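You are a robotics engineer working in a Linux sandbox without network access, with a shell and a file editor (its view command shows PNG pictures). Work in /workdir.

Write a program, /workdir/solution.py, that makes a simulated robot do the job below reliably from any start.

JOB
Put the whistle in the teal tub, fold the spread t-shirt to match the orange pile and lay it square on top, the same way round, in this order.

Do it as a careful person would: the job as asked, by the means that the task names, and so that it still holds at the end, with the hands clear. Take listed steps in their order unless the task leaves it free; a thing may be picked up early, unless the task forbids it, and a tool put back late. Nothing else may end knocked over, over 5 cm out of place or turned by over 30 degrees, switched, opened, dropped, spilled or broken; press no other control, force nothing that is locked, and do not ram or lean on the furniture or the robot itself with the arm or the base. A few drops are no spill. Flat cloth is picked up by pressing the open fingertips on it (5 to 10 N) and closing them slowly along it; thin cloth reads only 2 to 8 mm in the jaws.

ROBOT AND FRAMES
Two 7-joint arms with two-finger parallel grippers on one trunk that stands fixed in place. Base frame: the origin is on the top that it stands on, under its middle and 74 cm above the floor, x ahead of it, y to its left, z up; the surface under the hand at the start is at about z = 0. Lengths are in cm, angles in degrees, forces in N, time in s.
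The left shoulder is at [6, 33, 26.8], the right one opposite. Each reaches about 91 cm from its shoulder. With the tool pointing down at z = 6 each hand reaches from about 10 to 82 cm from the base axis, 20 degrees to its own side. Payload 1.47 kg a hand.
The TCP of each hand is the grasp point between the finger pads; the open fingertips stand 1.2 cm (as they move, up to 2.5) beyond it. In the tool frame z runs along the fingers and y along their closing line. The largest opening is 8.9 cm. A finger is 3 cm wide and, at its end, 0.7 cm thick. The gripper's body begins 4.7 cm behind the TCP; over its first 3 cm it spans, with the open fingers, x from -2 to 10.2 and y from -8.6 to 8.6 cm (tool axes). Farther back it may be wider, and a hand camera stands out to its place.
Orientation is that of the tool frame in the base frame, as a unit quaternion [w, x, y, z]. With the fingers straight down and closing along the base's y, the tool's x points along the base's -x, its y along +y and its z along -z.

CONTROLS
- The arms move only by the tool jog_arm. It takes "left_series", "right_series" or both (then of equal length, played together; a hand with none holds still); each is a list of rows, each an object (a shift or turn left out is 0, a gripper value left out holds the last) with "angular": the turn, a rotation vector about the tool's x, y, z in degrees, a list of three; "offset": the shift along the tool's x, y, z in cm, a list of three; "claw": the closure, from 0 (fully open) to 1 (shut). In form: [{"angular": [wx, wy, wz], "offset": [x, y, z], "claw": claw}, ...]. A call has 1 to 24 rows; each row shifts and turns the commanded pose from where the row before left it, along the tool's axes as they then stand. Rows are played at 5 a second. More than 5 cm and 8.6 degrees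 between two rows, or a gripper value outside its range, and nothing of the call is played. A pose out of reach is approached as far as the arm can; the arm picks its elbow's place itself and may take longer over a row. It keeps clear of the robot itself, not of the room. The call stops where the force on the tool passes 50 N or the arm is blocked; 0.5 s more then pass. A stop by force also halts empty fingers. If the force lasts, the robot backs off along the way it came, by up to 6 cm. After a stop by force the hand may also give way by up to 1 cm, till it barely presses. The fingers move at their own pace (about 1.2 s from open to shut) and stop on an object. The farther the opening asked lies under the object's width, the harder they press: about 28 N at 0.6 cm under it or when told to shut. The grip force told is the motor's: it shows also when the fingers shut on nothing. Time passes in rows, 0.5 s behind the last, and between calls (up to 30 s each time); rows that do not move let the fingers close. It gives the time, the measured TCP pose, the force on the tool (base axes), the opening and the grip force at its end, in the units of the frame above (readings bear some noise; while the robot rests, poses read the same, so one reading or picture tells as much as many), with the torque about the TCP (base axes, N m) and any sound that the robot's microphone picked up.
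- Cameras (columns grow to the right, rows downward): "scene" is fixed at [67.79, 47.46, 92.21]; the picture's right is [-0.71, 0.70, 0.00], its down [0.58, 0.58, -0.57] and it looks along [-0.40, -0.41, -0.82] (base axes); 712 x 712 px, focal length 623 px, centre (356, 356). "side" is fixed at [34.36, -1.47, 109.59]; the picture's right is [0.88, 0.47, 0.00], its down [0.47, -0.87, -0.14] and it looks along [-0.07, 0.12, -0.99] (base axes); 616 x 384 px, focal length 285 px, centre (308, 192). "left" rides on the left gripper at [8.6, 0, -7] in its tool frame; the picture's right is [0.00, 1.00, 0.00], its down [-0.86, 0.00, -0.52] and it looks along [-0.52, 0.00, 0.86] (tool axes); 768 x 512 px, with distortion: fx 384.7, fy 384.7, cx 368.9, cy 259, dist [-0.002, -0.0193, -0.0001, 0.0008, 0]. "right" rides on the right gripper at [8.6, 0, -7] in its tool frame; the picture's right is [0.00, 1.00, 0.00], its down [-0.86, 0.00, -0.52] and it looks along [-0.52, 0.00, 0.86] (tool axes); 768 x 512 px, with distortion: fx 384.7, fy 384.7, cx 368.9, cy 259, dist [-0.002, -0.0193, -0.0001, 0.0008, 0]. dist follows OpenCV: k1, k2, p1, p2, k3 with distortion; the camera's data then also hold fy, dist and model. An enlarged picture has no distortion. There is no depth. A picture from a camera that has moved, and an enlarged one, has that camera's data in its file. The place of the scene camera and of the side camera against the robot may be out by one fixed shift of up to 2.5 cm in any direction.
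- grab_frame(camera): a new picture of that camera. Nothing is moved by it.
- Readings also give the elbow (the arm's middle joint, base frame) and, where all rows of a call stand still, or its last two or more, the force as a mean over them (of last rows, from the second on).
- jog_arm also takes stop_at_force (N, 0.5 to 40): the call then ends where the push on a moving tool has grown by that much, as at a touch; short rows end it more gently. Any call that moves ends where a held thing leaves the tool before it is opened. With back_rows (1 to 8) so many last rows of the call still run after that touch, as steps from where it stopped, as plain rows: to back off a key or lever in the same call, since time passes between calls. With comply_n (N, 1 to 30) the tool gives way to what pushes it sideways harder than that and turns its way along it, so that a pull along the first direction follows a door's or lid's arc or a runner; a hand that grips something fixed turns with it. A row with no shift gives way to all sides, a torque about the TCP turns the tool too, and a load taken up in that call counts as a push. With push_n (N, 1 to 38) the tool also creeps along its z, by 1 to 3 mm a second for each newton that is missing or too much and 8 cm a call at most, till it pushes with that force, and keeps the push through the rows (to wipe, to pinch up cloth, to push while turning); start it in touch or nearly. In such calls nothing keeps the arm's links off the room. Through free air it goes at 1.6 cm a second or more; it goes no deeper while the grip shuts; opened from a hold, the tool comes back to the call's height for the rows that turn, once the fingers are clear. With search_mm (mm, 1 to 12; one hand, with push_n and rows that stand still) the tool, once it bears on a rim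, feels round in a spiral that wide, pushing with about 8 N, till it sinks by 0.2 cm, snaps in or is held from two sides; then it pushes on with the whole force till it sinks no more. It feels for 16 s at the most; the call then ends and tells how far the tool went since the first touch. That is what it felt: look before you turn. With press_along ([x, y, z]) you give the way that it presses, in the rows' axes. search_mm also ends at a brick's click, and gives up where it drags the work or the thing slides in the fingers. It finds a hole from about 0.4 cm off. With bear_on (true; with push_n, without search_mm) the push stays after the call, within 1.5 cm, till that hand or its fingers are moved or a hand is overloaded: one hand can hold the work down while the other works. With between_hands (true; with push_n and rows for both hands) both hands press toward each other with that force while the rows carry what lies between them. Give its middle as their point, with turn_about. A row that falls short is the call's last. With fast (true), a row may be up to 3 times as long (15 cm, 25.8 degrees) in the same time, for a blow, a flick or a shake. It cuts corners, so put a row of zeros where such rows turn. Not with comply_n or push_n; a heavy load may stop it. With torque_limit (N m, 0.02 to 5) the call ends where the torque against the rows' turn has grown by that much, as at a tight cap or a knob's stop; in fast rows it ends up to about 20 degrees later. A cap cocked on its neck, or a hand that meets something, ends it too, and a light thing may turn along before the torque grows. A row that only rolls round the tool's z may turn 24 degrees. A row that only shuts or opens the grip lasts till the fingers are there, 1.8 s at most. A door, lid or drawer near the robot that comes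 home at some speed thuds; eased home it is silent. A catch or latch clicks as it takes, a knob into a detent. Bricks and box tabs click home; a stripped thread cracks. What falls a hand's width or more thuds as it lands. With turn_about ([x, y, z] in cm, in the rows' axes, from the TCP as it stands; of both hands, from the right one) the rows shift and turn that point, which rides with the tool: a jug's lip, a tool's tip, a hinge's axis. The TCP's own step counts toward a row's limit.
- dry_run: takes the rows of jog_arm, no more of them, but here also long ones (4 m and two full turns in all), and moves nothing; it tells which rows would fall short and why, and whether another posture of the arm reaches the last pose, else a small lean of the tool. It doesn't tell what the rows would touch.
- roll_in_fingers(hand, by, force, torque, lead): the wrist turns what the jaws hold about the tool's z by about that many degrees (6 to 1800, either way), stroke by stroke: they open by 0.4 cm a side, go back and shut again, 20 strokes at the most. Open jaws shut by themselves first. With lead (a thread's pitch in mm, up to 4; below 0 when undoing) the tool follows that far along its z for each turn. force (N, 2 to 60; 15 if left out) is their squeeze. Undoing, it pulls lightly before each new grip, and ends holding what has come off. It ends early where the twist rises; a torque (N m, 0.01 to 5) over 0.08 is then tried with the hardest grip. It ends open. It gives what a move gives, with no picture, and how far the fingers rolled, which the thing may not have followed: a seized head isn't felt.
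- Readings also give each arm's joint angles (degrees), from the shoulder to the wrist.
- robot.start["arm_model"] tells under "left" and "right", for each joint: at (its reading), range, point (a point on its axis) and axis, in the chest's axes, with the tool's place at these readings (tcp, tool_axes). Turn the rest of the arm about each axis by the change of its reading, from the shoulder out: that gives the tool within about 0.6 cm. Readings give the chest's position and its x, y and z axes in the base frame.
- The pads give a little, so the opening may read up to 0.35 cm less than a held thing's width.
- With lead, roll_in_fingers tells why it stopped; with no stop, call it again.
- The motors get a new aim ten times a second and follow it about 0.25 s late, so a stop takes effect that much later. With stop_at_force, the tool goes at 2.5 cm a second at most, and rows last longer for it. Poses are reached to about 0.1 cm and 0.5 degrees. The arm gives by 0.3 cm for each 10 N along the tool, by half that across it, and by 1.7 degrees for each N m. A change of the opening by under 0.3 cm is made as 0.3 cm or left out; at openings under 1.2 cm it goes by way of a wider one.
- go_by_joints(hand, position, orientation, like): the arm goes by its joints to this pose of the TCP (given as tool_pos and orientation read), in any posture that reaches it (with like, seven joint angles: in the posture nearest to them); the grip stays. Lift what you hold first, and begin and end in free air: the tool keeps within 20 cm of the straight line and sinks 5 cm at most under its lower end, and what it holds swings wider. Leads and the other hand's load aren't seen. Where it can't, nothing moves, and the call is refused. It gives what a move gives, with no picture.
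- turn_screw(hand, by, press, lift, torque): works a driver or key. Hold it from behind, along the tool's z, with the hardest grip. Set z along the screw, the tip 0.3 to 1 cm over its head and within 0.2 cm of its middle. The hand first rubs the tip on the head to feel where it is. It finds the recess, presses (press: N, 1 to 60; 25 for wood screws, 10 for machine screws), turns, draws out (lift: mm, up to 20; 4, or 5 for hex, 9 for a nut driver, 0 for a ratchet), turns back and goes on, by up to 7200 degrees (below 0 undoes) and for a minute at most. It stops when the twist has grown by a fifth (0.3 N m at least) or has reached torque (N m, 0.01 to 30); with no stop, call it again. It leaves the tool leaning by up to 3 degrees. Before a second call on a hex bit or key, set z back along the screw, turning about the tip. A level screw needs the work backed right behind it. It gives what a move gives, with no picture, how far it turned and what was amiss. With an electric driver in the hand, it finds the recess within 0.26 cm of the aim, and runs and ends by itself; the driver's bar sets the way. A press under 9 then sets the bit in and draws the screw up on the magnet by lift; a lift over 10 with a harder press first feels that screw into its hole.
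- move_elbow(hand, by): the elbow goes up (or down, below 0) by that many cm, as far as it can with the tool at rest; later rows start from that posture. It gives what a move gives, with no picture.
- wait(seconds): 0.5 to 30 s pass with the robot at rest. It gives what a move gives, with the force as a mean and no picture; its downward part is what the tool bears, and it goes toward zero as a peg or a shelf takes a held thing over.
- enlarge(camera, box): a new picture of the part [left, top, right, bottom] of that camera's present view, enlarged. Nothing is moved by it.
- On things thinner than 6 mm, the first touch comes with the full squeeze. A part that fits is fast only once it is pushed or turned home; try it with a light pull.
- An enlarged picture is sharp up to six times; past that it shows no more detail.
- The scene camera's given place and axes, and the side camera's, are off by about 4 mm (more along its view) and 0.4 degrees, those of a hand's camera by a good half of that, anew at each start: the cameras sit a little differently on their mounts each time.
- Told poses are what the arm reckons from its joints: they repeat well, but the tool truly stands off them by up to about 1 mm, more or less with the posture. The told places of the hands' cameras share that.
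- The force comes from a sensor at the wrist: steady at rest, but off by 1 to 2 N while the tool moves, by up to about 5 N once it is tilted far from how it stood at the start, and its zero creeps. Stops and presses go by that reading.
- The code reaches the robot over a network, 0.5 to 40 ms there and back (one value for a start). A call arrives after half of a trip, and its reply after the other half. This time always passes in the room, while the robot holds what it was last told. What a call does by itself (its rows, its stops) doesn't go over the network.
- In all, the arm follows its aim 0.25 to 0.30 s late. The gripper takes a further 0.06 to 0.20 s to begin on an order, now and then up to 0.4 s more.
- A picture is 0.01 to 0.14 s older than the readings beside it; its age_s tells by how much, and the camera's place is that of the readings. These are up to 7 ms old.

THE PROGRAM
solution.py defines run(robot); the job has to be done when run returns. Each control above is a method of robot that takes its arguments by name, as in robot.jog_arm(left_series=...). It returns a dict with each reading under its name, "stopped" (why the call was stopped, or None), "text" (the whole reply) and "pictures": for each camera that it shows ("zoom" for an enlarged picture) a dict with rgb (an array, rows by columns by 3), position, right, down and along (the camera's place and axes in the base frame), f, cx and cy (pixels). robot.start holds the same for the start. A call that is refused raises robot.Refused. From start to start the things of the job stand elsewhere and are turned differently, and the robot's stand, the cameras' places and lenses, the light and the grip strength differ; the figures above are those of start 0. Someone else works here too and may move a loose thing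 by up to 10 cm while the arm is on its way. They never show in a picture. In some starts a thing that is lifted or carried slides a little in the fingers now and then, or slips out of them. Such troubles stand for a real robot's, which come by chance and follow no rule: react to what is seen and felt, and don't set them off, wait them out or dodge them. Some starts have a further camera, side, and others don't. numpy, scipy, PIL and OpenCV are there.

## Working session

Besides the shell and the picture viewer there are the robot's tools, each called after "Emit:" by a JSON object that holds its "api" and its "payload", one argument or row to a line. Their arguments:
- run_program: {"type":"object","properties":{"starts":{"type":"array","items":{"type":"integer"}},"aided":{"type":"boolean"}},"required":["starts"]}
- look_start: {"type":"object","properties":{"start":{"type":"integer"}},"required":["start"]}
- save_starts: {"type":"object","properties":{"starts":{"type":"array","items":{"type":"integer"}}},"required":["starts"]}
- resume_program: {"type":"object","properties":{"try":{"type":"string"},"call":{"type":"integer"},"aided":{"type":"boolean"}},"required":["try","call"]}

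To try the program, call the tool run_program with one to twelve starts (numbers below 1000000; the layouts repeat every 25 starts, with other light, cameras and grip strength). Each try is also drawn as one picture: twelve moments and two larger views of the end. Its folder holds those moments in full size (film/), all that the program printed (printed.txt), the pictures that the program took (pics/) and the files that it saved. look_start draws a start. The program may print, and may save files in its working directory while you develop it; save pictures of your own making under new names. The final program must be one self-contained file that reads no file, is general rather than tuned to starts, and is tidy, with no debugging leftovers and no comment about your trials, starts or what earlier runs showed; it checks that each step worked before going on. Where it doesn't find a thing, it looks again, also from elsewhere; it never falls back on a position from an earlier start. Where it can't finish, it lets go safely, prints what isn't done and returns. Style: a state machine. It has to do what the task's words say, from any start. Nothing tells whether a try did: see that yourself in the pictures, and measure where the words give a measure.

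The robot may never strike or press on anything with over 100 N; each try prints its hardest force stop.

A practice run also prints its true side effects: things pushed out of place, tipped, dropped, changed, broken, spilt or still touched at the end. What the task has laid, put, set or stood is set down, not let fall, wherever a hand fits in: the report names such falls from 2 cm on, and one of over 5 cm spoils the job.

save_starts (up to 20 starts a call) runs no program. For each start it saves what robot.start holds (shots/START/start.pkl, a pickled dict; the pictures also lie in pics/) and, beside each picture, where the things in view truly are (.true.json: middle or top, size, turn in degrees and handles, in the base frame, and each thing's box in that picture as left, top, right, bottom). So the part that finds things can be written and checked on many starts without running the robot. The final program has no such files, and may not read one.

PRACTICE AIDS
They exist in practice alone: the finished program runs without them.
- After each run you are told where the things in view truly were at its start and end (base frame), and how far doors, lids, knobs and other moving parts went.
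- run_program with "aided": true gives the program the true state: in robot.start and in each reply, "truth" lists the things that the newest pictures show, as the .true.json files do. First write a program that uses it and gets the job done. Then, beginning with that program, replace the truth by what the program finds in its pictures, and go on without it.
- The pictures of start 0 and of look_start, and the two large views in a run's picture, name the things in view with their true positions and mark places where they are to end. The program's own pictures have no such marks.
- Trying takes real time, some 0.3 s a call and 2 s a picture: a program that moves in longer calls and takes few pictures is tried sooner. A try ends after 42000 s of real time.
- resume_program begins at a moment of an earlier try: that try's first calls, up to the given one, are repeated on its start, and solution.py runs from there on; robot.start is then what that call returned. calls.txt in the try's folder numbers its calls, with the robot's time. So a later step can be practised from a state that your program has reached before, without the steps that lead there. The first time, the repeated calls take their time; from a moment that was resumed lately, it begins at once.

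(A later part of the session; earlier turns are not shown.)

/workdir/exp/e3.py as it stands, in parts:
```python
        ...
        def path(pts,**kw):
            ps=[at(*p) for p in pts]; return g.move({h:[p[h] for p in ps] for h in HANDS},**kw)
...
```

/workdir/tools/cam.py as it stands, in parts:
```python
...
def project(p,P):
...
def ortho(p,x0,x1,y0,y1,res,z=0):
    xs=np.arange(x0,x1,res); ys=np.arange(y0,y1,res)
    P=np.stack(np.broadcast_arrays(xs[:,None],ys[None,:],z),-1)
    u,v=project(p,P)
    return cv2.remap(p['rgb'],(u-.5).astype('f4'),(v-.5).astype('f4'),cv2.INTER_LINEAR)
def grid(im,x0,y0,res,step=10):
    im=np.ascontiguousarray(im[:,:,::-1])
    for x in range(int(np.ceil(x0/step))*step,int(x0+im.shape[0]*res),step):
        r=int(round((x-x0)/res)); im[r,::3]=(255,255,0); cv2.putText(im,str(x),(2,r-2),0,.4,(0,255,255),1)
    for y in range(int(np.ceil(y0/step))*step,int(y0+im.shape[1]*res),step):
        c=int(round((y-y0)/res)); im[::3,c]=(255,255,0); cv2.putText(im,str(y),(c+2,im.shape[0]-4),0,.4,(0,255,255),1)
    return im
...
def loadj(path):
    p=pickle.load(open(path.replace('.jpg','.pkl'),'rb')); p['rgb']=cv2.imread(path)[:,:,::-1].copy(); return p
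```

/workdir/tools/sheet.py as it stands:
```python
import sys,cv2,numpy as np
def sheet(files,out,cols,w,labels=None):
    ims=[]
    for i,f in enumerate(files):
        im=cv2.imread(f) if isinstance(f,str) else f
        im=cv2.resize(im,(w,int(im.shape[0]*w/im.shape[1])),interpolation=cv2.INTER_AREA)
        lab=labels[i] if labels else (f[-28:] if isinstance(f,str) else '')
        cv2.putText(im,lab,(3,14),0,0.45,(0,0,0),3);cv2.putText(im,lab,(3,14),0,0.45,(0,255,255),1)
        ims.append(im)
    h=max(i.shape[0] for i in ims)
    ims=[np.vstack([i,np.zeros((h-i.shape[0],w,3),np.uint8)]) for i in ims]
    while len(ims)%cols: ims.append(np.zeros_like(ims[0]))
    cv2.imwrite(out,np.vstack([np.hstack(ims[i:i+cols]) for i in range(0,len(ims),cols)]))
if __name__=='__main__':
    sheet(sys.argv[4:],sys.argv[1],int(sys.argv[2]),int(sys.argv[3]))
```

```bash
cd /workdir && ls runs/006_start1 && python3 tools/sheet.py view/a.png 3 640 $(for s in 1 20 21 18 13 10; do ls runs/006_start$s/s_*_end_left.jpg; done) && cat runs/006_start1/log.txt | cut -c1-260
```

```text
calls.txt
film
film.png
log.txt
pics
plan_0.png
plan_A.png
plan_B.png
printed.txt
s_014_Alaid_left.jpg
s_014_Alaid_left.pkl
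s_027_Blaid_right.jpg
s_027_Blaid_right.pkl
s_033_B_scene.jpg
s_033_B_scene.pkl
s_043_Cpinch_scene.jpg
s_043_Cpinch_scene.pkl
s_044_Cpinch_left.jpg
s_044_Cpinch_left.pkl
s_045_Cpinch_right.jpg
s_045_Cpinch_right.pkl
s_047_Cup_scene.jpg
s_047_Cup_scene.pkl
s_048_Cup_left.jpg
s_048_Cup_left.pkl
s_049_Cup_right.jpg
s_049_Cup_right.pkl
s_051_Cover_scene.jpg
s_051_Cover_scene.pkl
s_052_Cover_left.jpg
s_052_Cover_left.pkl
s_053_Cover_right.jpg
s_053_Cover_right.pkl
s_055_Cmid_scene.jpg
s_055_Cmid_scene.pkl
s_057_Claid_scene.jpg
s_057_Claid_scene.pkl
s_058_Claid_left.jpg
s_058_Claid_left.pkl
s_059_Claid_right.jpg
s_059_Claid_right.pkl
s_062_Crel_scene.jpg
s_062_Crel_scene.pkl
s_063_Crel_right.jpg
s_063_Crel_right.pkl
s_067_end_scene.jpg
s_067_end_scene.pkl
s_068_end_left.jpg
s_068_end_left.pkl
solution.py
1 {'o': 4.0, 'wc': 11.4, 'pullA': 0.5, 'pullB': 0.5, 'stretch': 0.4, 'zend': 1.3, 'mode': 'X', 'o3': 4.5, 'tilt0': 0, 'tilt1': 30, 'yaw1': 0}
[3] survey t=10.0 real=32 l [38.0,23.0,45.0] F[0.1,0.1,-0.1] w0.0 J[21,-40,1,122,-8,78,23] | r [38.0,-23.0,45.0] F[0.3,-0.3,-0.1] w0.0 J[22,-40,1,122,-8,78,23]
shirt [ 13.13204751 -10.29971935   0.        ] 3.7597821683789587 49.328504513756656 18.335983867445336 27.53121253315987 2.6211089022829595
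[6] A above t=13.5 real=44 l [59.3,4.1,5.6] F[0.2,0.1,-0.1] w4.0 J[24,38,6,94,-5,49,35] | r [17.5,1.5,5.4] F[0.0,0.1,0.2] w4.0 J[28,0,43,151,0,30,68]
     press {'left': (0.4, np.float64(2.76)), 'right': (2.4, np.float64(2.7))}
     press {'left': (4.9, np.float64(2.69)), 'right': (5.3, np.float64(2.66))}
     press {'left': (4.8, np.float64(2.69)), 'right': (6.4, np.float64(2.66))}
     press {'left': (6.0, np.float64(2.68)), 'right': (6.4, np.float64(2.66))}
[12] A pinch t=19.6 real=265 l [59.5,2.2,2.7] F[-0.4,0.1,6.8] w0.41 J[25,42,6,91,-5,47,37] | r [17.6,-0.2,2.8] F[0.7,0.0,8.0] w0.49 J[27,4,42,154,-5,23,70]
[13] A laid t=23.2 real=434 l [58.0,10.0,3.4] F[-0.6,-0.4,0.4] w0.41 J[19,34,5,104,-4,42,27] | r [15.7,9.8,3.5] F[0.5,-0.3,0.6] w0.49 J[33,20,43,134,-26,34,96]
   truth Alaid {'own_corners': [[60.5,-17.4,0.2],[60.1,7.0,0.1],[21.8,-3.5,0.1],[21.9,-27.0,0.3]],'neck': [12.1,0.4,0.2],'top_z': 2.6}
[16] A off t=25.9 real=499 l [58.0,10.6,16.6] F[0.1,-0.1,0.2] w2.0 J[18,22,6,99,-2,60,25] | r [16.0,10.6,16.5] F[0.1,0.0,0.0] w1.97 J[24,0,53,128,0,52,77]
[17] survey t=28.9 real=513 l [37.9,23.0,44.9] F[0.2,0.0,-0.2] w0.0 J[18,-41,3,122,-6,78,20] | r [38.1,-23.0,45.0] F[0.2,-0.5,0.0] w0.0 J[17,-40,4,122,-5,78,20]
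after A [10.92346469  0.1495949   0.        ] 0.6346443002055724 target [11.  0.  0.] edge [11.2 11.  10.9 11.1 11.  11.  10.9 10.9 11.  11.2]
[20] B above t=32.6 real=530 l [16.1,-11.2,5.6] F[-0.1,0.2,-0.3] w4.0 J[31,20,46,131,-23,37,95] | r [58.0,-10.7,5.5] F[0.2,-0.1,0.1] w4.0 J[18,31,6,105,-4,44,26]
     press {'left': (0.5, np.float64(2.74)), 'right': (1.6, np.float64(2.75))}
     press {'left': (4.8, np.float64(2.65)), 'right': (3.7, np.float64(2.71))}
     press {'left': (6.7, np.float64(2.64)), 'right': (5.4, np.float64(2.7))}
[25] B pinch t=37.7 real=673 l [16.2,-9.5,2.7] F[0.8,0.0,5.5] w0.43 J[33,21,42,135,-28,32,97] | r [58.1,-8.9,2.8] F[-0.6,-1.9,6.5] w0.43 J[20,35,6,103,-5,42,27]
[26] B laid t=41.6 real=832 l [15.8,-9.6,3.5] F[0.9,0.2,0.1] w0.41 J[27,22,48,134,-29,34,99] | r [58.0,-9.3,3.4] F[-0.7,0.2,0.3] w0.41 J[19,34,6,103,-5,43,27]
   truth Blaid {'own_corners': [[60.3,-7.1,0.2],[59.7,6.6,0.1],[21.9,-3.5,0.1],[21.8,3.0,0.5]],'neck': [12.0,0.0,0.2],'top_z': 2.8}
[29] B off t=45.0 real=908 l [16.1,-10.5,16.5] F[-0.2,0.0,0.0] w2.0 J[15,0,62,128,0,52,78] | r [58.0,-9.9,16.4] F[0.1,0.0,0.0] w2.0 J[18,22,7,99,-3,59,25]
[30] survey t=48.6 real=921 l [38.1,23.0,44.9] F[0.5,0.0,-0.1] w0.0 J[11,-41,7,122,-2,77,17] | r [38.1,-23.0,45.1] F[0.4,-0.5,0.0] w0.0 J[17,-40,3,122,-5,78,20]
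   truth B {'own_corners': [[60.0,-7.1,0.2],[59.6,6.5,0.1],[21.9,-3.5,0.1],[21.8,3.0,0.5]],'neck': [12.0,0.0,0.2],'top_z': 2.2}
after B edges [10.8 10.8 10.9 10.9 10.8 10.8 10.7 10.7 10.8 10.8] [-11.7 -11.9 -11.6 -11.6 -11.9 -12.1 -12.4 -12.4 -12.1 -12.3]
strip [10.31939753 -0.12352957  0.        ] -0.046692483794049194 half 11.35117790706148 top 0.2761010484527649
[36] C above t=55.9 real=957 l [35.5,9.0,6.5] F[0.0,-0.2,0.2] w4.47 J[27,1,12,147,-1,32,130] | r [35.5,-9.3,6.5] F[0.2,0.3,0.3] w4.55 J[40,0,-2,148,0,32,-51]
     press {'left': (1.4, np.float64(2.94)), 'right': (1.5, np.float64(2.91))}
     press {'left': (4.8, np.float64(2.79)), 'right': (3.3, np.float64(2.82))}
     press {'left': (4.7, np.float64(2.79)), 'right': (5.0, np.float64(2.79))}
     press {'left': (7.5, np.float64(2.75)), 'right': (6.4, np.float64(2.77))}
[42] C pinch t=63.4 real=1244 l [35.6,8.9,3.0] F[0.0,0.6,7.6] w0.81 J[27,7,11,148,-3,25,131] | r [35.7,-9.1,3.1] F[0.4,-0.6,7.8] w0.81 J[40,7,-1,148,0,25,-52]
   truth Cpinch {'own_corners': [[57.8,-7.6,0.2],[57.8,6.7,0.1],[23.8,-3.5,0.1],[23.9,3.0,0.5]],'neck': [14.5,0.1,0.2],'top_z': 3.3}
offset [0. 0. 0.]
[46] C up t=66.6 real=1375 l [25.6,9.2,33.4] F[0.0,-0.1,-0.5] w0.81 J[34,-34,12,129,7,84,134] | r [25.4,-9.4,33.2] F[0.2,0.2,-0.3] w0.81 J[46,-34,3,130,2,84,-41]
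   truth Cup {'own_corners': [[25.3,-8.1,8.3],[26.7,7.6,8.6],[27.1,4.0,15.1],[25.0,-1.8,15.5]],'neck': [21.8,0.5,9.5],'top_z': 32.9}
[50] C over t=70.4 real=1499 l [28.0,44.2,32.7] F[0.1,-0.2,-0.3] w0.81 J[22,-56,-28,137,-23,95,93] | r [27.9,25.8,32.6] F[0.2,0.0,-0.4] w0.81 J[61,37,17,50,-10,94,-16]
   truth Cover {'own_corners': [[28.3,27.2,7.6],[29.2,42.5,7.9],[29.8,39.0,14.4],[27.8,33.5,14.7]],'neck': [25.3,35.7,8.6],'top_z': 32.3}
   truth Cmid {'own_corners': [[33.5,28.1,3.4],[33.4,44.1,1.8],[39.5,39.2,4.6],[40.0,34.2,4.6]],'neck': [31.1,35.8,0.5],'top_z': 19.1}
[56] C laid t=75.8 real=1667 l [55.7,44.6,8.4] F[-0.3,-0.4,0.3] w0.81 J[33,28,-50,117,29,48,57] | r [55.6,25.8,8.9] F[0.0,-0.2,0.3] w0.81 J[33,59,22,63,5,39,-52]
   truth Claid {'own_corners': [[35.9,27.1,4.9],[34.9,44.3,4.7],[43.9,38.9,4.6],[42.9,34.6,4.7]],'neck': [34.6,35.3,4.3],'top_z': 9.8}
   truth Crel {'own_corners': [[35.9,27.1,4.9],[34.9,44.3,4.7],[43.9,38.9,4.6],[43.0,34.7,4.7]],'neck': [34.6,35.3,4.4],'top_z': 8.1}
[66] final t=82.7 real=1821 l [45.3,38.1,38.0] F[-0.2,0.1,0.4] w0.0 J[53,-23,-42,108,-25,92,103] | r [55.7,20.9,22.6] F[0.3,0.0,0.4] w2.2 J[26,42,25,70,7,50,-52]
   truth end {'own_corners': [[35.8,27.1,4.9],[34.9,44.4,4.7],[43.9,38.9,4.6],[43.0,34.7,4.7]],'neck': [34.6,35.3,4.4],'top_z': 7.6}
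```

View /workdir/view/a.png

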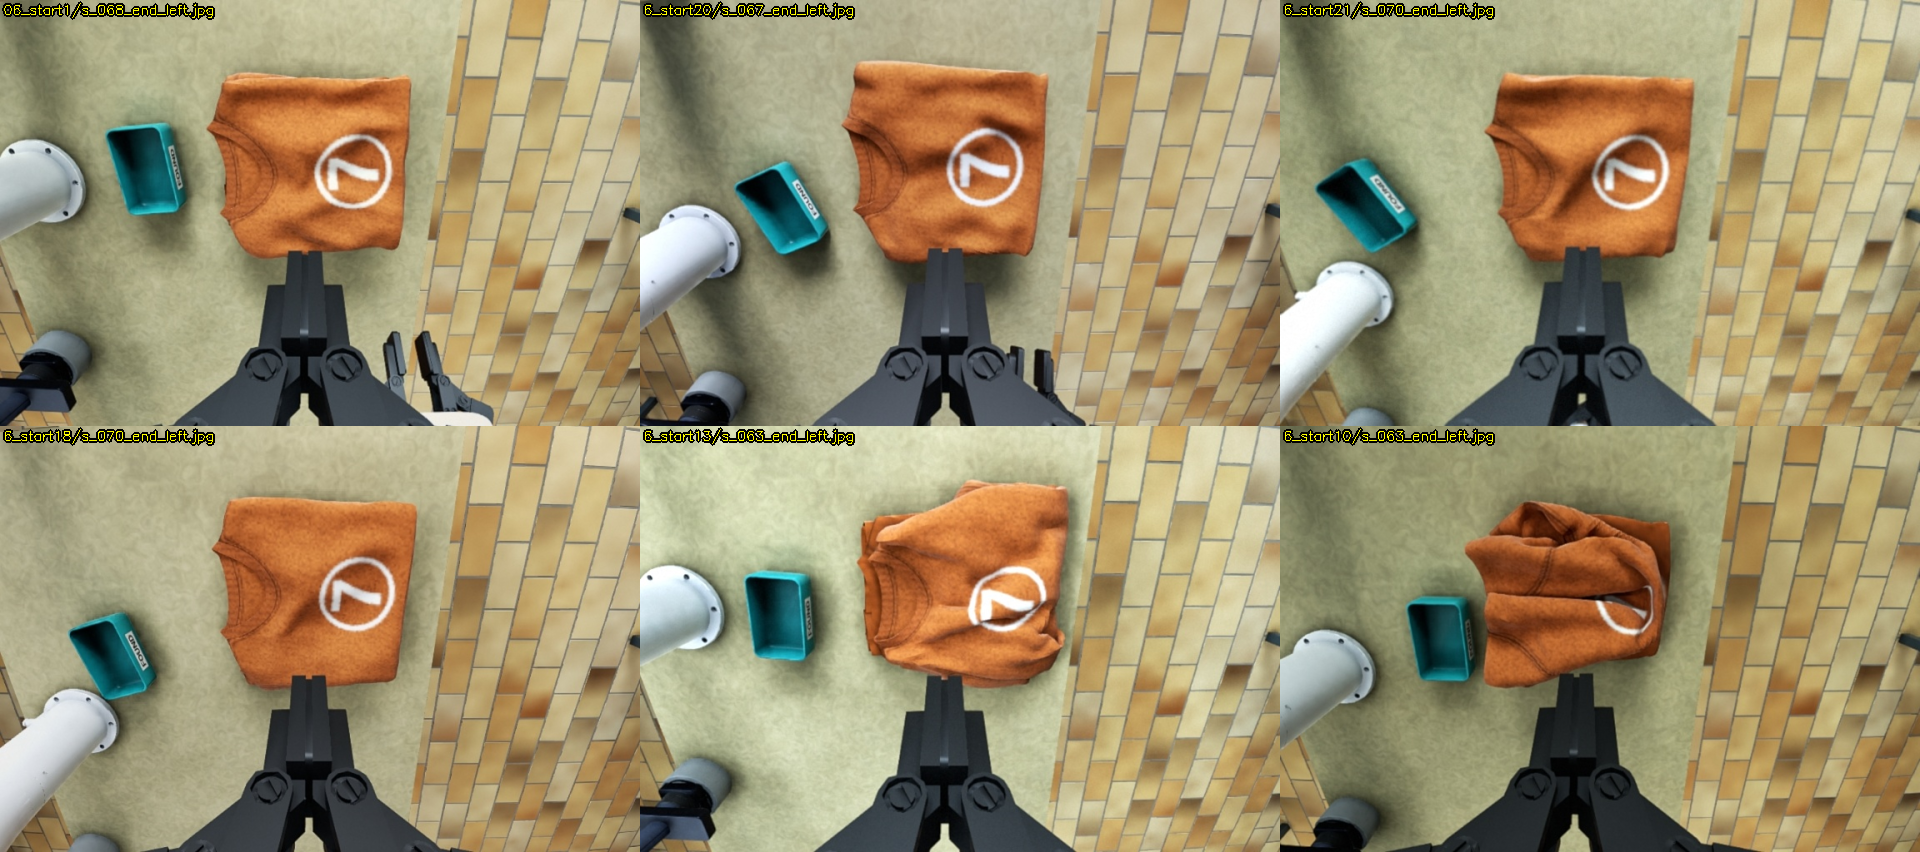

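```bash
cd /workdir
for s in 20 21 18; do echo == $s; grep -v press runs/006_start$s/log.txt | cut -c1-230 | sed -n '/after A/,$p' | grep -v "survey\|off t=\|above"; done
python3 tools/sheet.py view/a.png 4 480 $(for s in 1 20 21 18; do ls runs/006_start$s/plan_B.png; done)  $(for s in 1 20 21 18; do ls runs/006_start$s/s_*_Cup_scene.jpg; done) $(for s in 1 20 21 18; do ls runs/006_start$s/s_*_Cmid_scene.jpg; done) $(for s in 1 20 21 18; do ls runs/006_start$s/s_*_end_scene.jpg; done)
```

```text
== 20
after A [10.46585399 -0.26270243  0.        ] -0.5282326870430508 target [11.  0.  0.] edge [-11.9 -10.3 -11.9 -11.6 -11.8 -11.9 -11.9 -11.8 -10.2 -11.3]
[25] B pinch t=41.4 real=714 l [58.3,8.8,2.8] F[0.1,-0.9,5.5] w0.44 J[19,36,6,103,-5,42,28] | r [15.8,9.5,2.7] F[0.4,-0.8,8.7] w0.65 J[36,20,39,136,-25,31,96]
[26] B laid t=45.3 real=975 l [58.2,9.8,3.5] F[-0.5,-0.6,0.2] w0.44 J[19,34,6,104,-5,43,27] | r [15.6,9.9,3.5] F[0.2,0.0,0.6] w0.54 J[33,20,43,134,-25,34,96]
   truth Blaid {'own_corners': [[59.7,-6.6,0.2],[59.5,6.7,0.2],[20.8,-3.8,0.5],[22.3,2.9,0.1]],'neck': [12.1,0.3,0.2],'top_z': 2.5}
   truth B {'own_corners': [[59.7,-6.6,0.2],[59.4,6.8,0.2],[20.9,-3.8,0.5],[22.3,2.9,0.1]],'neck': [12.1,0.3,0.2],'top_z': 2.1}
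after B edges [-11.3  -9.7 -11.5 -11.4 -11.4 -11.5 -11.5 -11.4 -11.4 -11.1] [12.2 12.  11.8 11.7 11.7 11.8 12.  12.1 11.5 11.8]
strip [10.47945554 -0.10275523  0.        ] -0.37016467870631886 half 11.589169339717998 top 0.08111480820140927
[41] C pinch t=65.7 real=1368 l [36.2,8.9,2.9] F[0.1,-0.3,7.4] w0.61 J[27,8,11,147,-4,25,132] | r [35.9,-11.2,3.1] F[-1.5,-0.3,7.2] w0.61 J[118,-39,-101,157,58,8,-136]
   truth Cpinch {'own_corners': [[57.7,-7.0,0.2],[57.5,7.0,0.2],[22.7,-3.8,0.5],[24.1,2.9,0.1]],'neck': [14.0,0.3,0.2],'top_z': 2.7}
offset [0. 0. 0.]
[45] C up t=68.7 real=1490 l [26.0,9.6,33.7] F[-0.2,-0.3,-0.2] w0.61 J[34,-34,11,129,6,85,132] | r [25.9,-11.2,34.1] F[-0.2,0.2,-0.1] w0.61 J[42,-61,-15,156,27,62,-66]
   truth Cup {'own_corners': [[26.5,-10.7,9.1],[26.7,8.6,9.4],[27.2,4.0,13.8],[27.3,-2.8,15.1]],'neck': [23.0,0.3,9.0],'top_z': 33.2}
[49] C over t=72.7 real=1611 l [27.5,54.7,32.8] F[0.0,-0.6,0.1] w0.61 J[23,-54,-41,129,-32,96,81] | r [27.6,34.0,33.6] F[-0.5,0.3,-0.3] w0.61 J[64,18,7,96,28,26,-41]
   truth Cover {'own_corners': [[28.4,33.9,8.6],[28.0,53.5,8.5],[29.1,49.1,12.9],[29.2,42.0,14.4]],'neck': [25.4,45.1,8.3],'top_z': 32.7}
   truth Cmid {'own_corners': [[35.4,33.1,0.6],[33.7,54.5,1.6],[37.7,48.8,4.9],[39.4,42.2,4.6]],'neck': [32.0,45.5,0.1],'top_z': 18.2}
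[55] C laid t=78.7 real=1789 l [55.7,54.6,8.5] F[-0.2,-0.1,0.4] w0.61 J[106,-40,-121,108,-42,56,94] | r [55.7,33.9,8.7] F[-0.5,0.1,0.5] w0.61 J[43,66,16,58,40,20,-70]
   truth Claid {'own_corners': [[36.7,33.1,3.2],[35.9,54.6,4.6],[41.9,49.3,5.2],[42.9,42.7,4.6]],'neck': [33.8,45.5,4.3],'top_z': 8.2}
   truth Crel {'own_corners': [[36.7,33.1,3.1],[35.9,54.6,4.6],[41.9,49.3,5.2],[42.9,42.7,4.6]],'neck': [33.8,45.6,4.3],'top_z': 7.8}
[65] final t=85.3 real=1926 l [45.4,48.2,38.0] F[0.0,-0.2,-0.2] w0.0 J[52,-25,-52,105,-29,90,92] | r [54.3,26.4,20.1] F[-0.3,0.2,0.3] w2.21 J[35,40,18,84,46,21,-74]
   truth end {'own_corners': [[36.7,33.1,3.1],[35.8,54.6,4.6],[41.9,49.3,5.2],[42.9,42.7,4.6]],'neck': [33.8,45.6,4.3],'top_z': 7.5}
== 21
after A [10.62666913 -0.20431731  0.        ] 0.8482024094777232 target [11.  0.  0.] edge [-11.9 -12.  -12.1 -11.9 -11.8 -11.9 -11.9 -11.8 -11.9 -12. ]
[25] B pinch t=38.0 real=671 l [57.6,10.0,2.7] F[-0.4,-0.1,4.9] w0.4 J[19,34,5,106,-4,41,28] | r [15.5,9.6,2.7] F[0.7,0.2,5.5] w0.53 J[35,20,41,135,-27,31,96]
[26] B laid t=42.0 real=827 l [57.6,11.4,3.6] F[-0.6,-0.7,0.1] w0.4 J[18,32,5,107,-4,41,26] | r [15.2,10.6,3.6] F[0.4,-0.2,0.2] w0.48 J[31,23,46,132,-28,36,97]
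   truth Blaid {'own_corners': [[59.7,-5.8,0.2],[59.2,8.9,0.1],[20.6,-2.8,0.5],[21.7,3.3,0.1]],'neck': [11.8,0.5,0.2],'top_z': 2.5}
   truth B {'own_corners': [[59.6,-5.8,0.2],[59.1,8.8,0.1],[20.6,-2.8,0.5],[21.7,3.3,0.1]],'neck': [11.8,0.5,0.2],'top_z': 2.3}
after B edges [-11.1 -11.6 -11.3 -11.1 -11.2 -11.3 -11.1 -11.  -11.1 -11. ] [12.2 12.1 12.  12.2 12.1 12.  12.2 12.3 12.4 12.9]
strip [10.37133685  0.04737773  0.        ] 1.3265685996848273 half 11.658042209563083 top 0.16646415291675198
[41] C pinch t=61.1 real=1157 l [35.6,10.0,3.0] F[0.7,0.2,8.1] w0.76 J[24,6,14,149,-4,25,132] | r [36.0,-10.6,3.1] F[-0.3,-0.2,6.7] w0.71 J[128,-27,-108,153,73,19,-146]
   truth Cpinch {'own_corners': [[56.8,-6.6,0.2],[56.3,8.6,0.1],[23.2,-2.5,0.5],[24.2,3.4,0.1]],'neck': [14.6,0.9,0.2],'top_z': 3.4}
offset [-2.29809704 -2.29809704  0.        ]
[45] C up t=64.2 real=1293 l [25.4,10.2,32.6] F[0.1,-0.5,-0.4] w0.76 J[30,-37,14,132,9,84,131] | r [25.6,-10.6,33.1] F[0.2,0.3,-0.7] w0.71 J[42,-61,-14,157,29,60,-69]
   truth Cup {'own_corners': [[25.1,-11.0,8.7],[25.1,9.1,9.2],[26.9,4.5,14.3],[26.2,-0.7,15.5]],'neck': [21.4,1.0,9.3],'top_z': 32.7}
[49] C over t=68.1 real=1437 l [25.3,62.4,32.1] F[-0.2,-0.1,-0.6] w0.76 J[23,-53,-50,123,-39,96,72] | r [25.4,41.6,32.3] F[0.6,0.2,-0.5] w0.71 J[70,32,6,77,19,29,-30]
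   truth Cover {'own_corners': [[25.5,40.8,7.9],[25.2,61.4,8.6],[27.0,56.4,13.7],[26.2,52.2,14.9]],'neck': [22.8,53.5,8.4],'top_z': 32.0}
   truth Cmid {'own_corners': [[32.8,40.3,0.1],[31.6,61.7,0.7],[34.8,56.1,4.7],[36.2,52.2,4.6]],'neck': [30.9,53.7,0.2],'top_z': 19.0}
[55] C laid t=72.5 real=1606 l [52.6,62.3,8.4] F[-0.8,-0.8,0.4] w0.76 J[94,-50,-113,104,-51,63,90] | r [52.3,41.0,8.5] F[-0.1,0.2,-0.7] w0.67 J[51,78,20,45,24,3,-48]
   truth Claid {'own_corners': [[34.8,39.5,1.0],[33.4,61.2,4.7],[39.4,55.7,4.7],[39.3,51.8,4.7]],'neck': [32.2,52.7,3.4],'top_z': 8.8}
   truth Crel {'own_corners': [[34.8,39.5,0.9],[33.4,61.2,4.7],[39.4,55.7,4.7],[39.3,51.8,4.7]],'neck': [32.2,52.7,3.3],'top_z': 8.3}
[63] C drag t=76.4 real=1740 l [55.0,64.6,8.5] F[-0.7,-0.8,0.4] w0.76 J[99,-53,-116,96,-52,66,88] | r [49.4,33.0,18.8] F[0.2,0.0,-0.6] w2.16 J[34,48,34,87,27,-8,-54]
   truth Cdrag {'own_corners': [[35.8,41.9,1.4],[35.8,63.1,5.0],[41.8,57.6,4.7],[41.6,53.7,4.7]],'neck': [34.3,55.0,4.3],'top_z': 8.3}
[68] final t=80.1 real=1807 l [45.4,58.1,38.0] F[-0.3,-0.3,0.0] w0.0 J[60,-27,-69,98,-35,91,83] | r [49.4,33.0,18.8] F[0.2,0.0,-0.5] w2.16 J[34,48,34,88,27,-8,-54]
   truth end {'own_corners': [[35.8,41.9,1.4],[35.8,63.1,5.0],[41.8,57.5,4.6],[41.6,53.7,4.7]],'neck': [34.3,55.0,4.3],'top_z': 7.1}
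== 18
after A [10.9261409  -0.24350861  0.        ] -0.08276289487594495 target [11.  0.  0.] edge [-12.2 -12.2 -12.2 -12.2 -12.4 -12.6 -12.6 -12.8 -12.7 -12.5]
[24] B pinch t=35.7 real=633 l [58.2,9.7,2.8] F[-0.6,1.4,5.6] w0.4 J[18,35,6,104,-5,42,27] | r [16.1,9.9,2.6] F[-0.5,0.9,6.4] w0.36 J[34,22,41,134,-28,32,97]
[25] B laid t=40.5 real=832 l [58.2,10.5,3.4] F[-0.5,-0.2,0.9] w0.4 J[18,34,6,105,-5,42,26] | r [15.7,10.5,3.5] F[0.6,-0.1,0.2] w0.36 J[31,22,45,132,-28,35,98]
   truth Blaid {'own_corners': [[60.3,-8.8,0.2],[60.3,8.2,0.1],[22.0,-1.1,0.4],[22.7,2.7,0.1]],'neck': [12.4,1.0,0.2],'top_z': 2.6}
   truth B {'own_corners': [[60.3,-8.8,0.2],[60.2,7.8,0.2],[22.1,-1.1,0.4],[22.7,2.7,0.1]],'neck': [12.6,1.0,0.2],'top_z': 2.6}
after B edges [-11.6 -11.8 -11.8 -12.  -12.2 -12.2 -12.2 -12.4 -12.1 -11.7] [12.3 12.1 12.1 12.1 12.1 12.1 12.1 11.9 12.  12. ]
strip [10.76045469  0.02030279  0.        ] -0.6355800216907938 half 12.11375877492453 top 0.09523177508129047
[41] C pinch t=60.6 real=1225 l [36.3,9.5,3.0] F[0.0,-0.2,7.3] w0.8 J[27,7,10,147,-2,25,129] | r [35.9,-11.8,3.0] F[0.4,0.7,6.2] w0.48 J[51,10,-33,153,90,48,-153]
   truth Cpinch {'own_corners': [[58.2,-9.1,0.2],[58.3,7.7,0.2],[24.2,-1.1,0.4],[24.8,2.6,0.1]],'neck': [14.8,1.2,0.2],'top_z': 3.1}
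offset [-5.30330086 -5.30330086  0.        ]
[45] C up t=64.0 real=1368 l [26.2,9.9,33.5] F[0.1,-0.2,-0.6] w0.8 J[34,-34,11,129,6,85,131] | r [25.8,-11.5,33.8] F[-0.3,1.0,0.1] w0.48 J[30,-60,-8,156,35,66,-74]
   truth Cup {'own_corners': [[25.9,-12.6,8.7],[26.0,9.7,8.6],[27.9,4.5,15.5],[25.9,-3.4,14.7]],'neck': [22.7,1.3,9.6],'top_z': 33.3}
[49] C over t=68.4 real=1510 l [22.5,59.9,32.8] F[0.5,-0.5,-0.6] w0.8 J[24,-63,-45,126,-41,104,77] | r [22.4,38.2,33.0] F[-0.2,0.9,0.2] w0.48 J[54,24,26,90,3,24,-19]
   truth Cover {'own_corners': [[23.3,37.2,7.9],[22.8,59.8,7.9],[24.6,54.5,14.8],[22.7,46.4,13.9]],'neck': [20.0,51.2,8.8],'top_z': 32.5}
   truth Cmid {'own_corners': [[31.8,36.8,0.2],[30.6,60.0,0.2],[35.2,54.4,4.7],[33.8,46.5,3.9]],'neck': [27.5,51.1,0.2],'top_z': 18.5}
[55] C laid t=73.7 real=1670 l [50.5,59.8,8.5] F[-0.4,-0.7,-0.1] w0.8 J[86,-54,-104,112,-58,66,96] | r [50.4,38.2,8.8] F[-0.2,1.0,0.8] w0.48 J[41,74,32,46,3,29,-51]
   truth Claid {'own_corners': [[31.8,37.1,0.6],[31.2,60.1,2.1],[37.2,54.2,5.1],[34.8,46.2,4.7]],'neck': [31.2,51.7,0.8],'top_z': 8.3}
   truth Crel {'own_corners': [[31.8,37.1,0.5],[31.2,60.1,2.1],[37.2,54.2,5.0],[34.8,46.2,4.7]],'neck': [31.1,51.7,0.8],'top_z': 8.1}
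[63] C drag t=79.0 real=1833 l [55.7,65.0,8.5] F[0.0,-0.6,-0.1] w0.8 J[98,-59,-110,93,-58,71,89] | r [50.4,31.2,20.8] F[-0.1,0.8,0.6] w2.16 J[27,49,36,74,9,29,-52]
   truth Cdrag {'own_corners': [[36.0,40.5,0.7],[35.3,64.7,5.2],[42.4,58.8,4.9],[40.1,50.9,4.6]],'neck': [34.6,56.2,4.8],'top_z': 8.1}
[68] final t=84.1 real=1890 l [45.4,58.1,38.0] F[0.1,-0.3,0.0] w0.0 J[67,-34,-68,97,-42,96,87] | r [50.4,31.2,20.8] F[0.0,0.6,0.6] w2.16 J[27,49,36,74,9,29,-52]
   truth end {'own_corners': [[36.0,40.5,0.6],[35.3,64.8,5.1],[42.4,58.8,4.9],[40.1,50.9,4.6]],'neck': [34.6,56.2,4.8],'top_z': 7.0}
```

View /workdir/view/a.png

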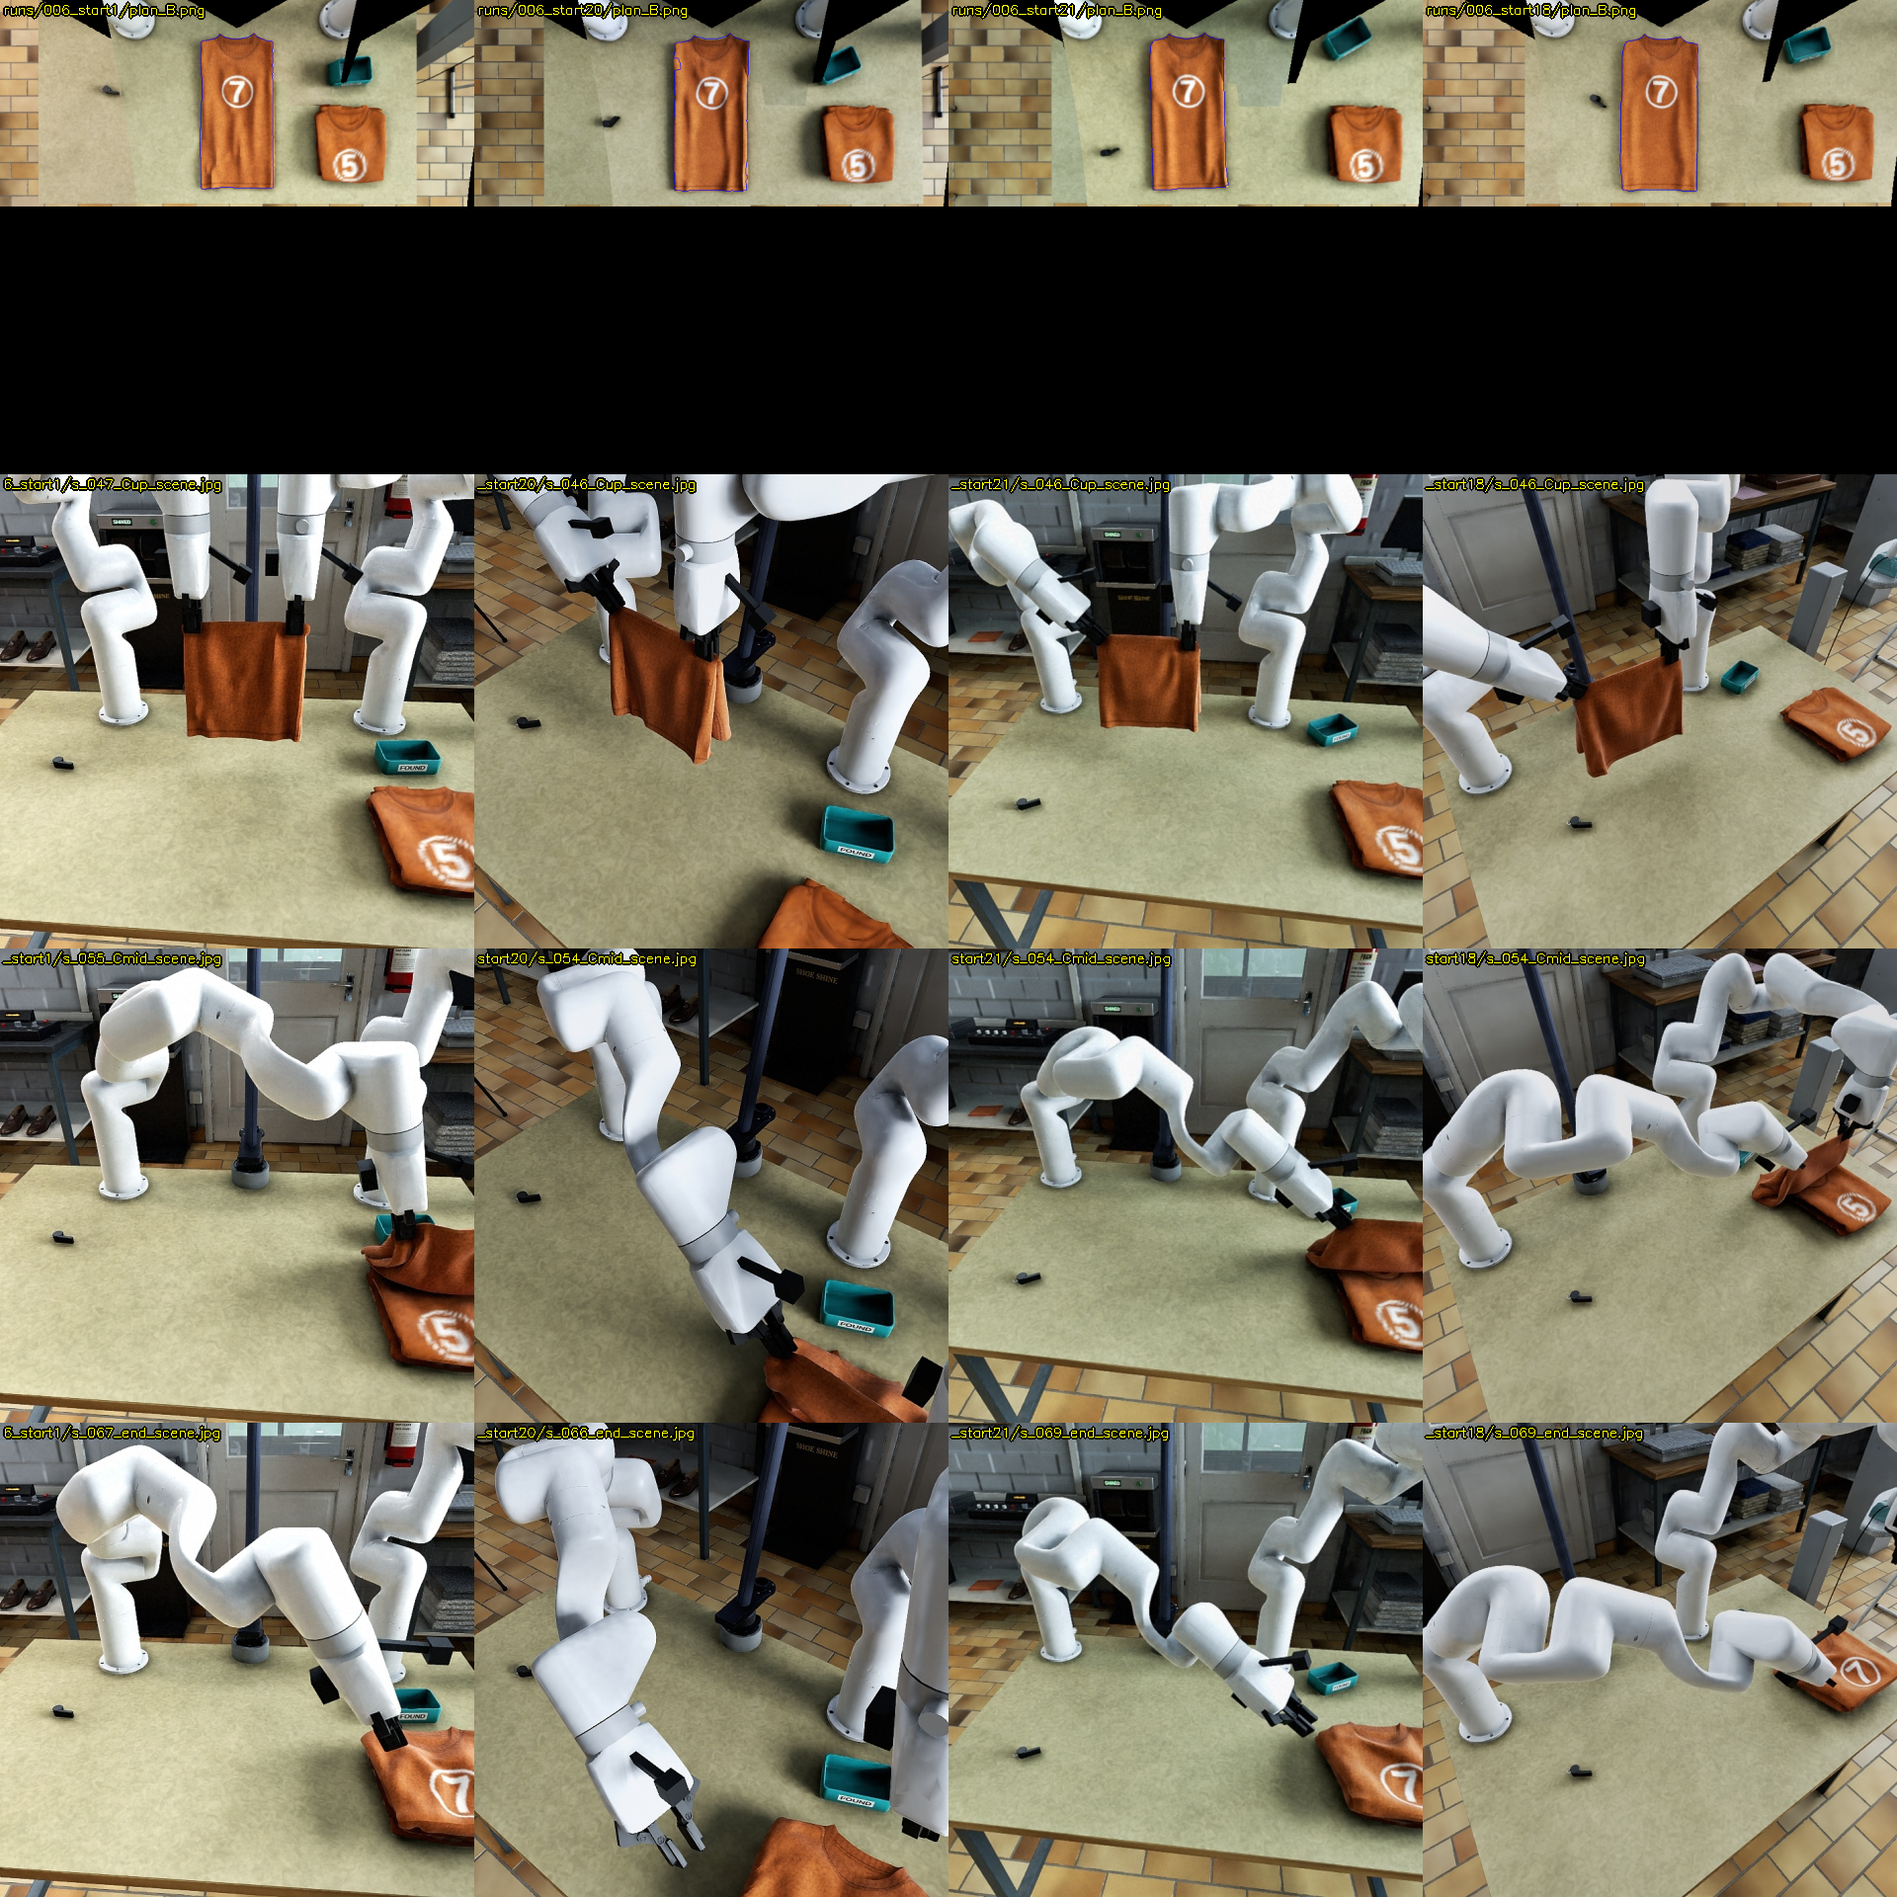

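```bash
cd /workdir && python3 - <<'EOF'
import cv2,glob,numpy as np,sys
sys.path.insert(0,'tools')
from cam import *
ims=[]
for s,py in ((1,35.3),(20,45.3),(21,55.3),(18,55.3)):
    p=loadj(glob.glob(f'runs/006_start{s}/s_*_end_left.jpg')[0])
    im=grid(ortho(p,28,62,py-17,py+17,0.075,z=5.5),28,py-17,0.075,100)
    for (x0,x1,y0,y1) in [(33.3,57.7,py-10.75,py+10.75)]:
        cv2.rectangle(im,(int((y0-py+17)/.075),int((x0-28)/.075)),(int((y1-py+17)/.075),int((x1-28)/.075)),(255,255,0),1)
    ims.append(im)
row1=np.hstack(ims)
ims=[]
for s in (1,20,21,18):
    p=loadj(glob.glob(f'runs/006_start{s}/s_*_B_scene.jpg')[0])
    u,v=project(p,np.array([35.,0,0])); u=int(u);v=int(v)
    c=p['rgb'][max(0,v-170):v+170,max(0,u-170):u+170,::-1]
    ims.append(cv2.resize(c,(row1.shape[1]//4,row1.shape[0])))
r2=np.hstack(ims)
cv2.imwrite('view/a.png',np.vstack([row1[:,:r2.shape[1]],r2]))
EOF
```

```text
(no output)
```

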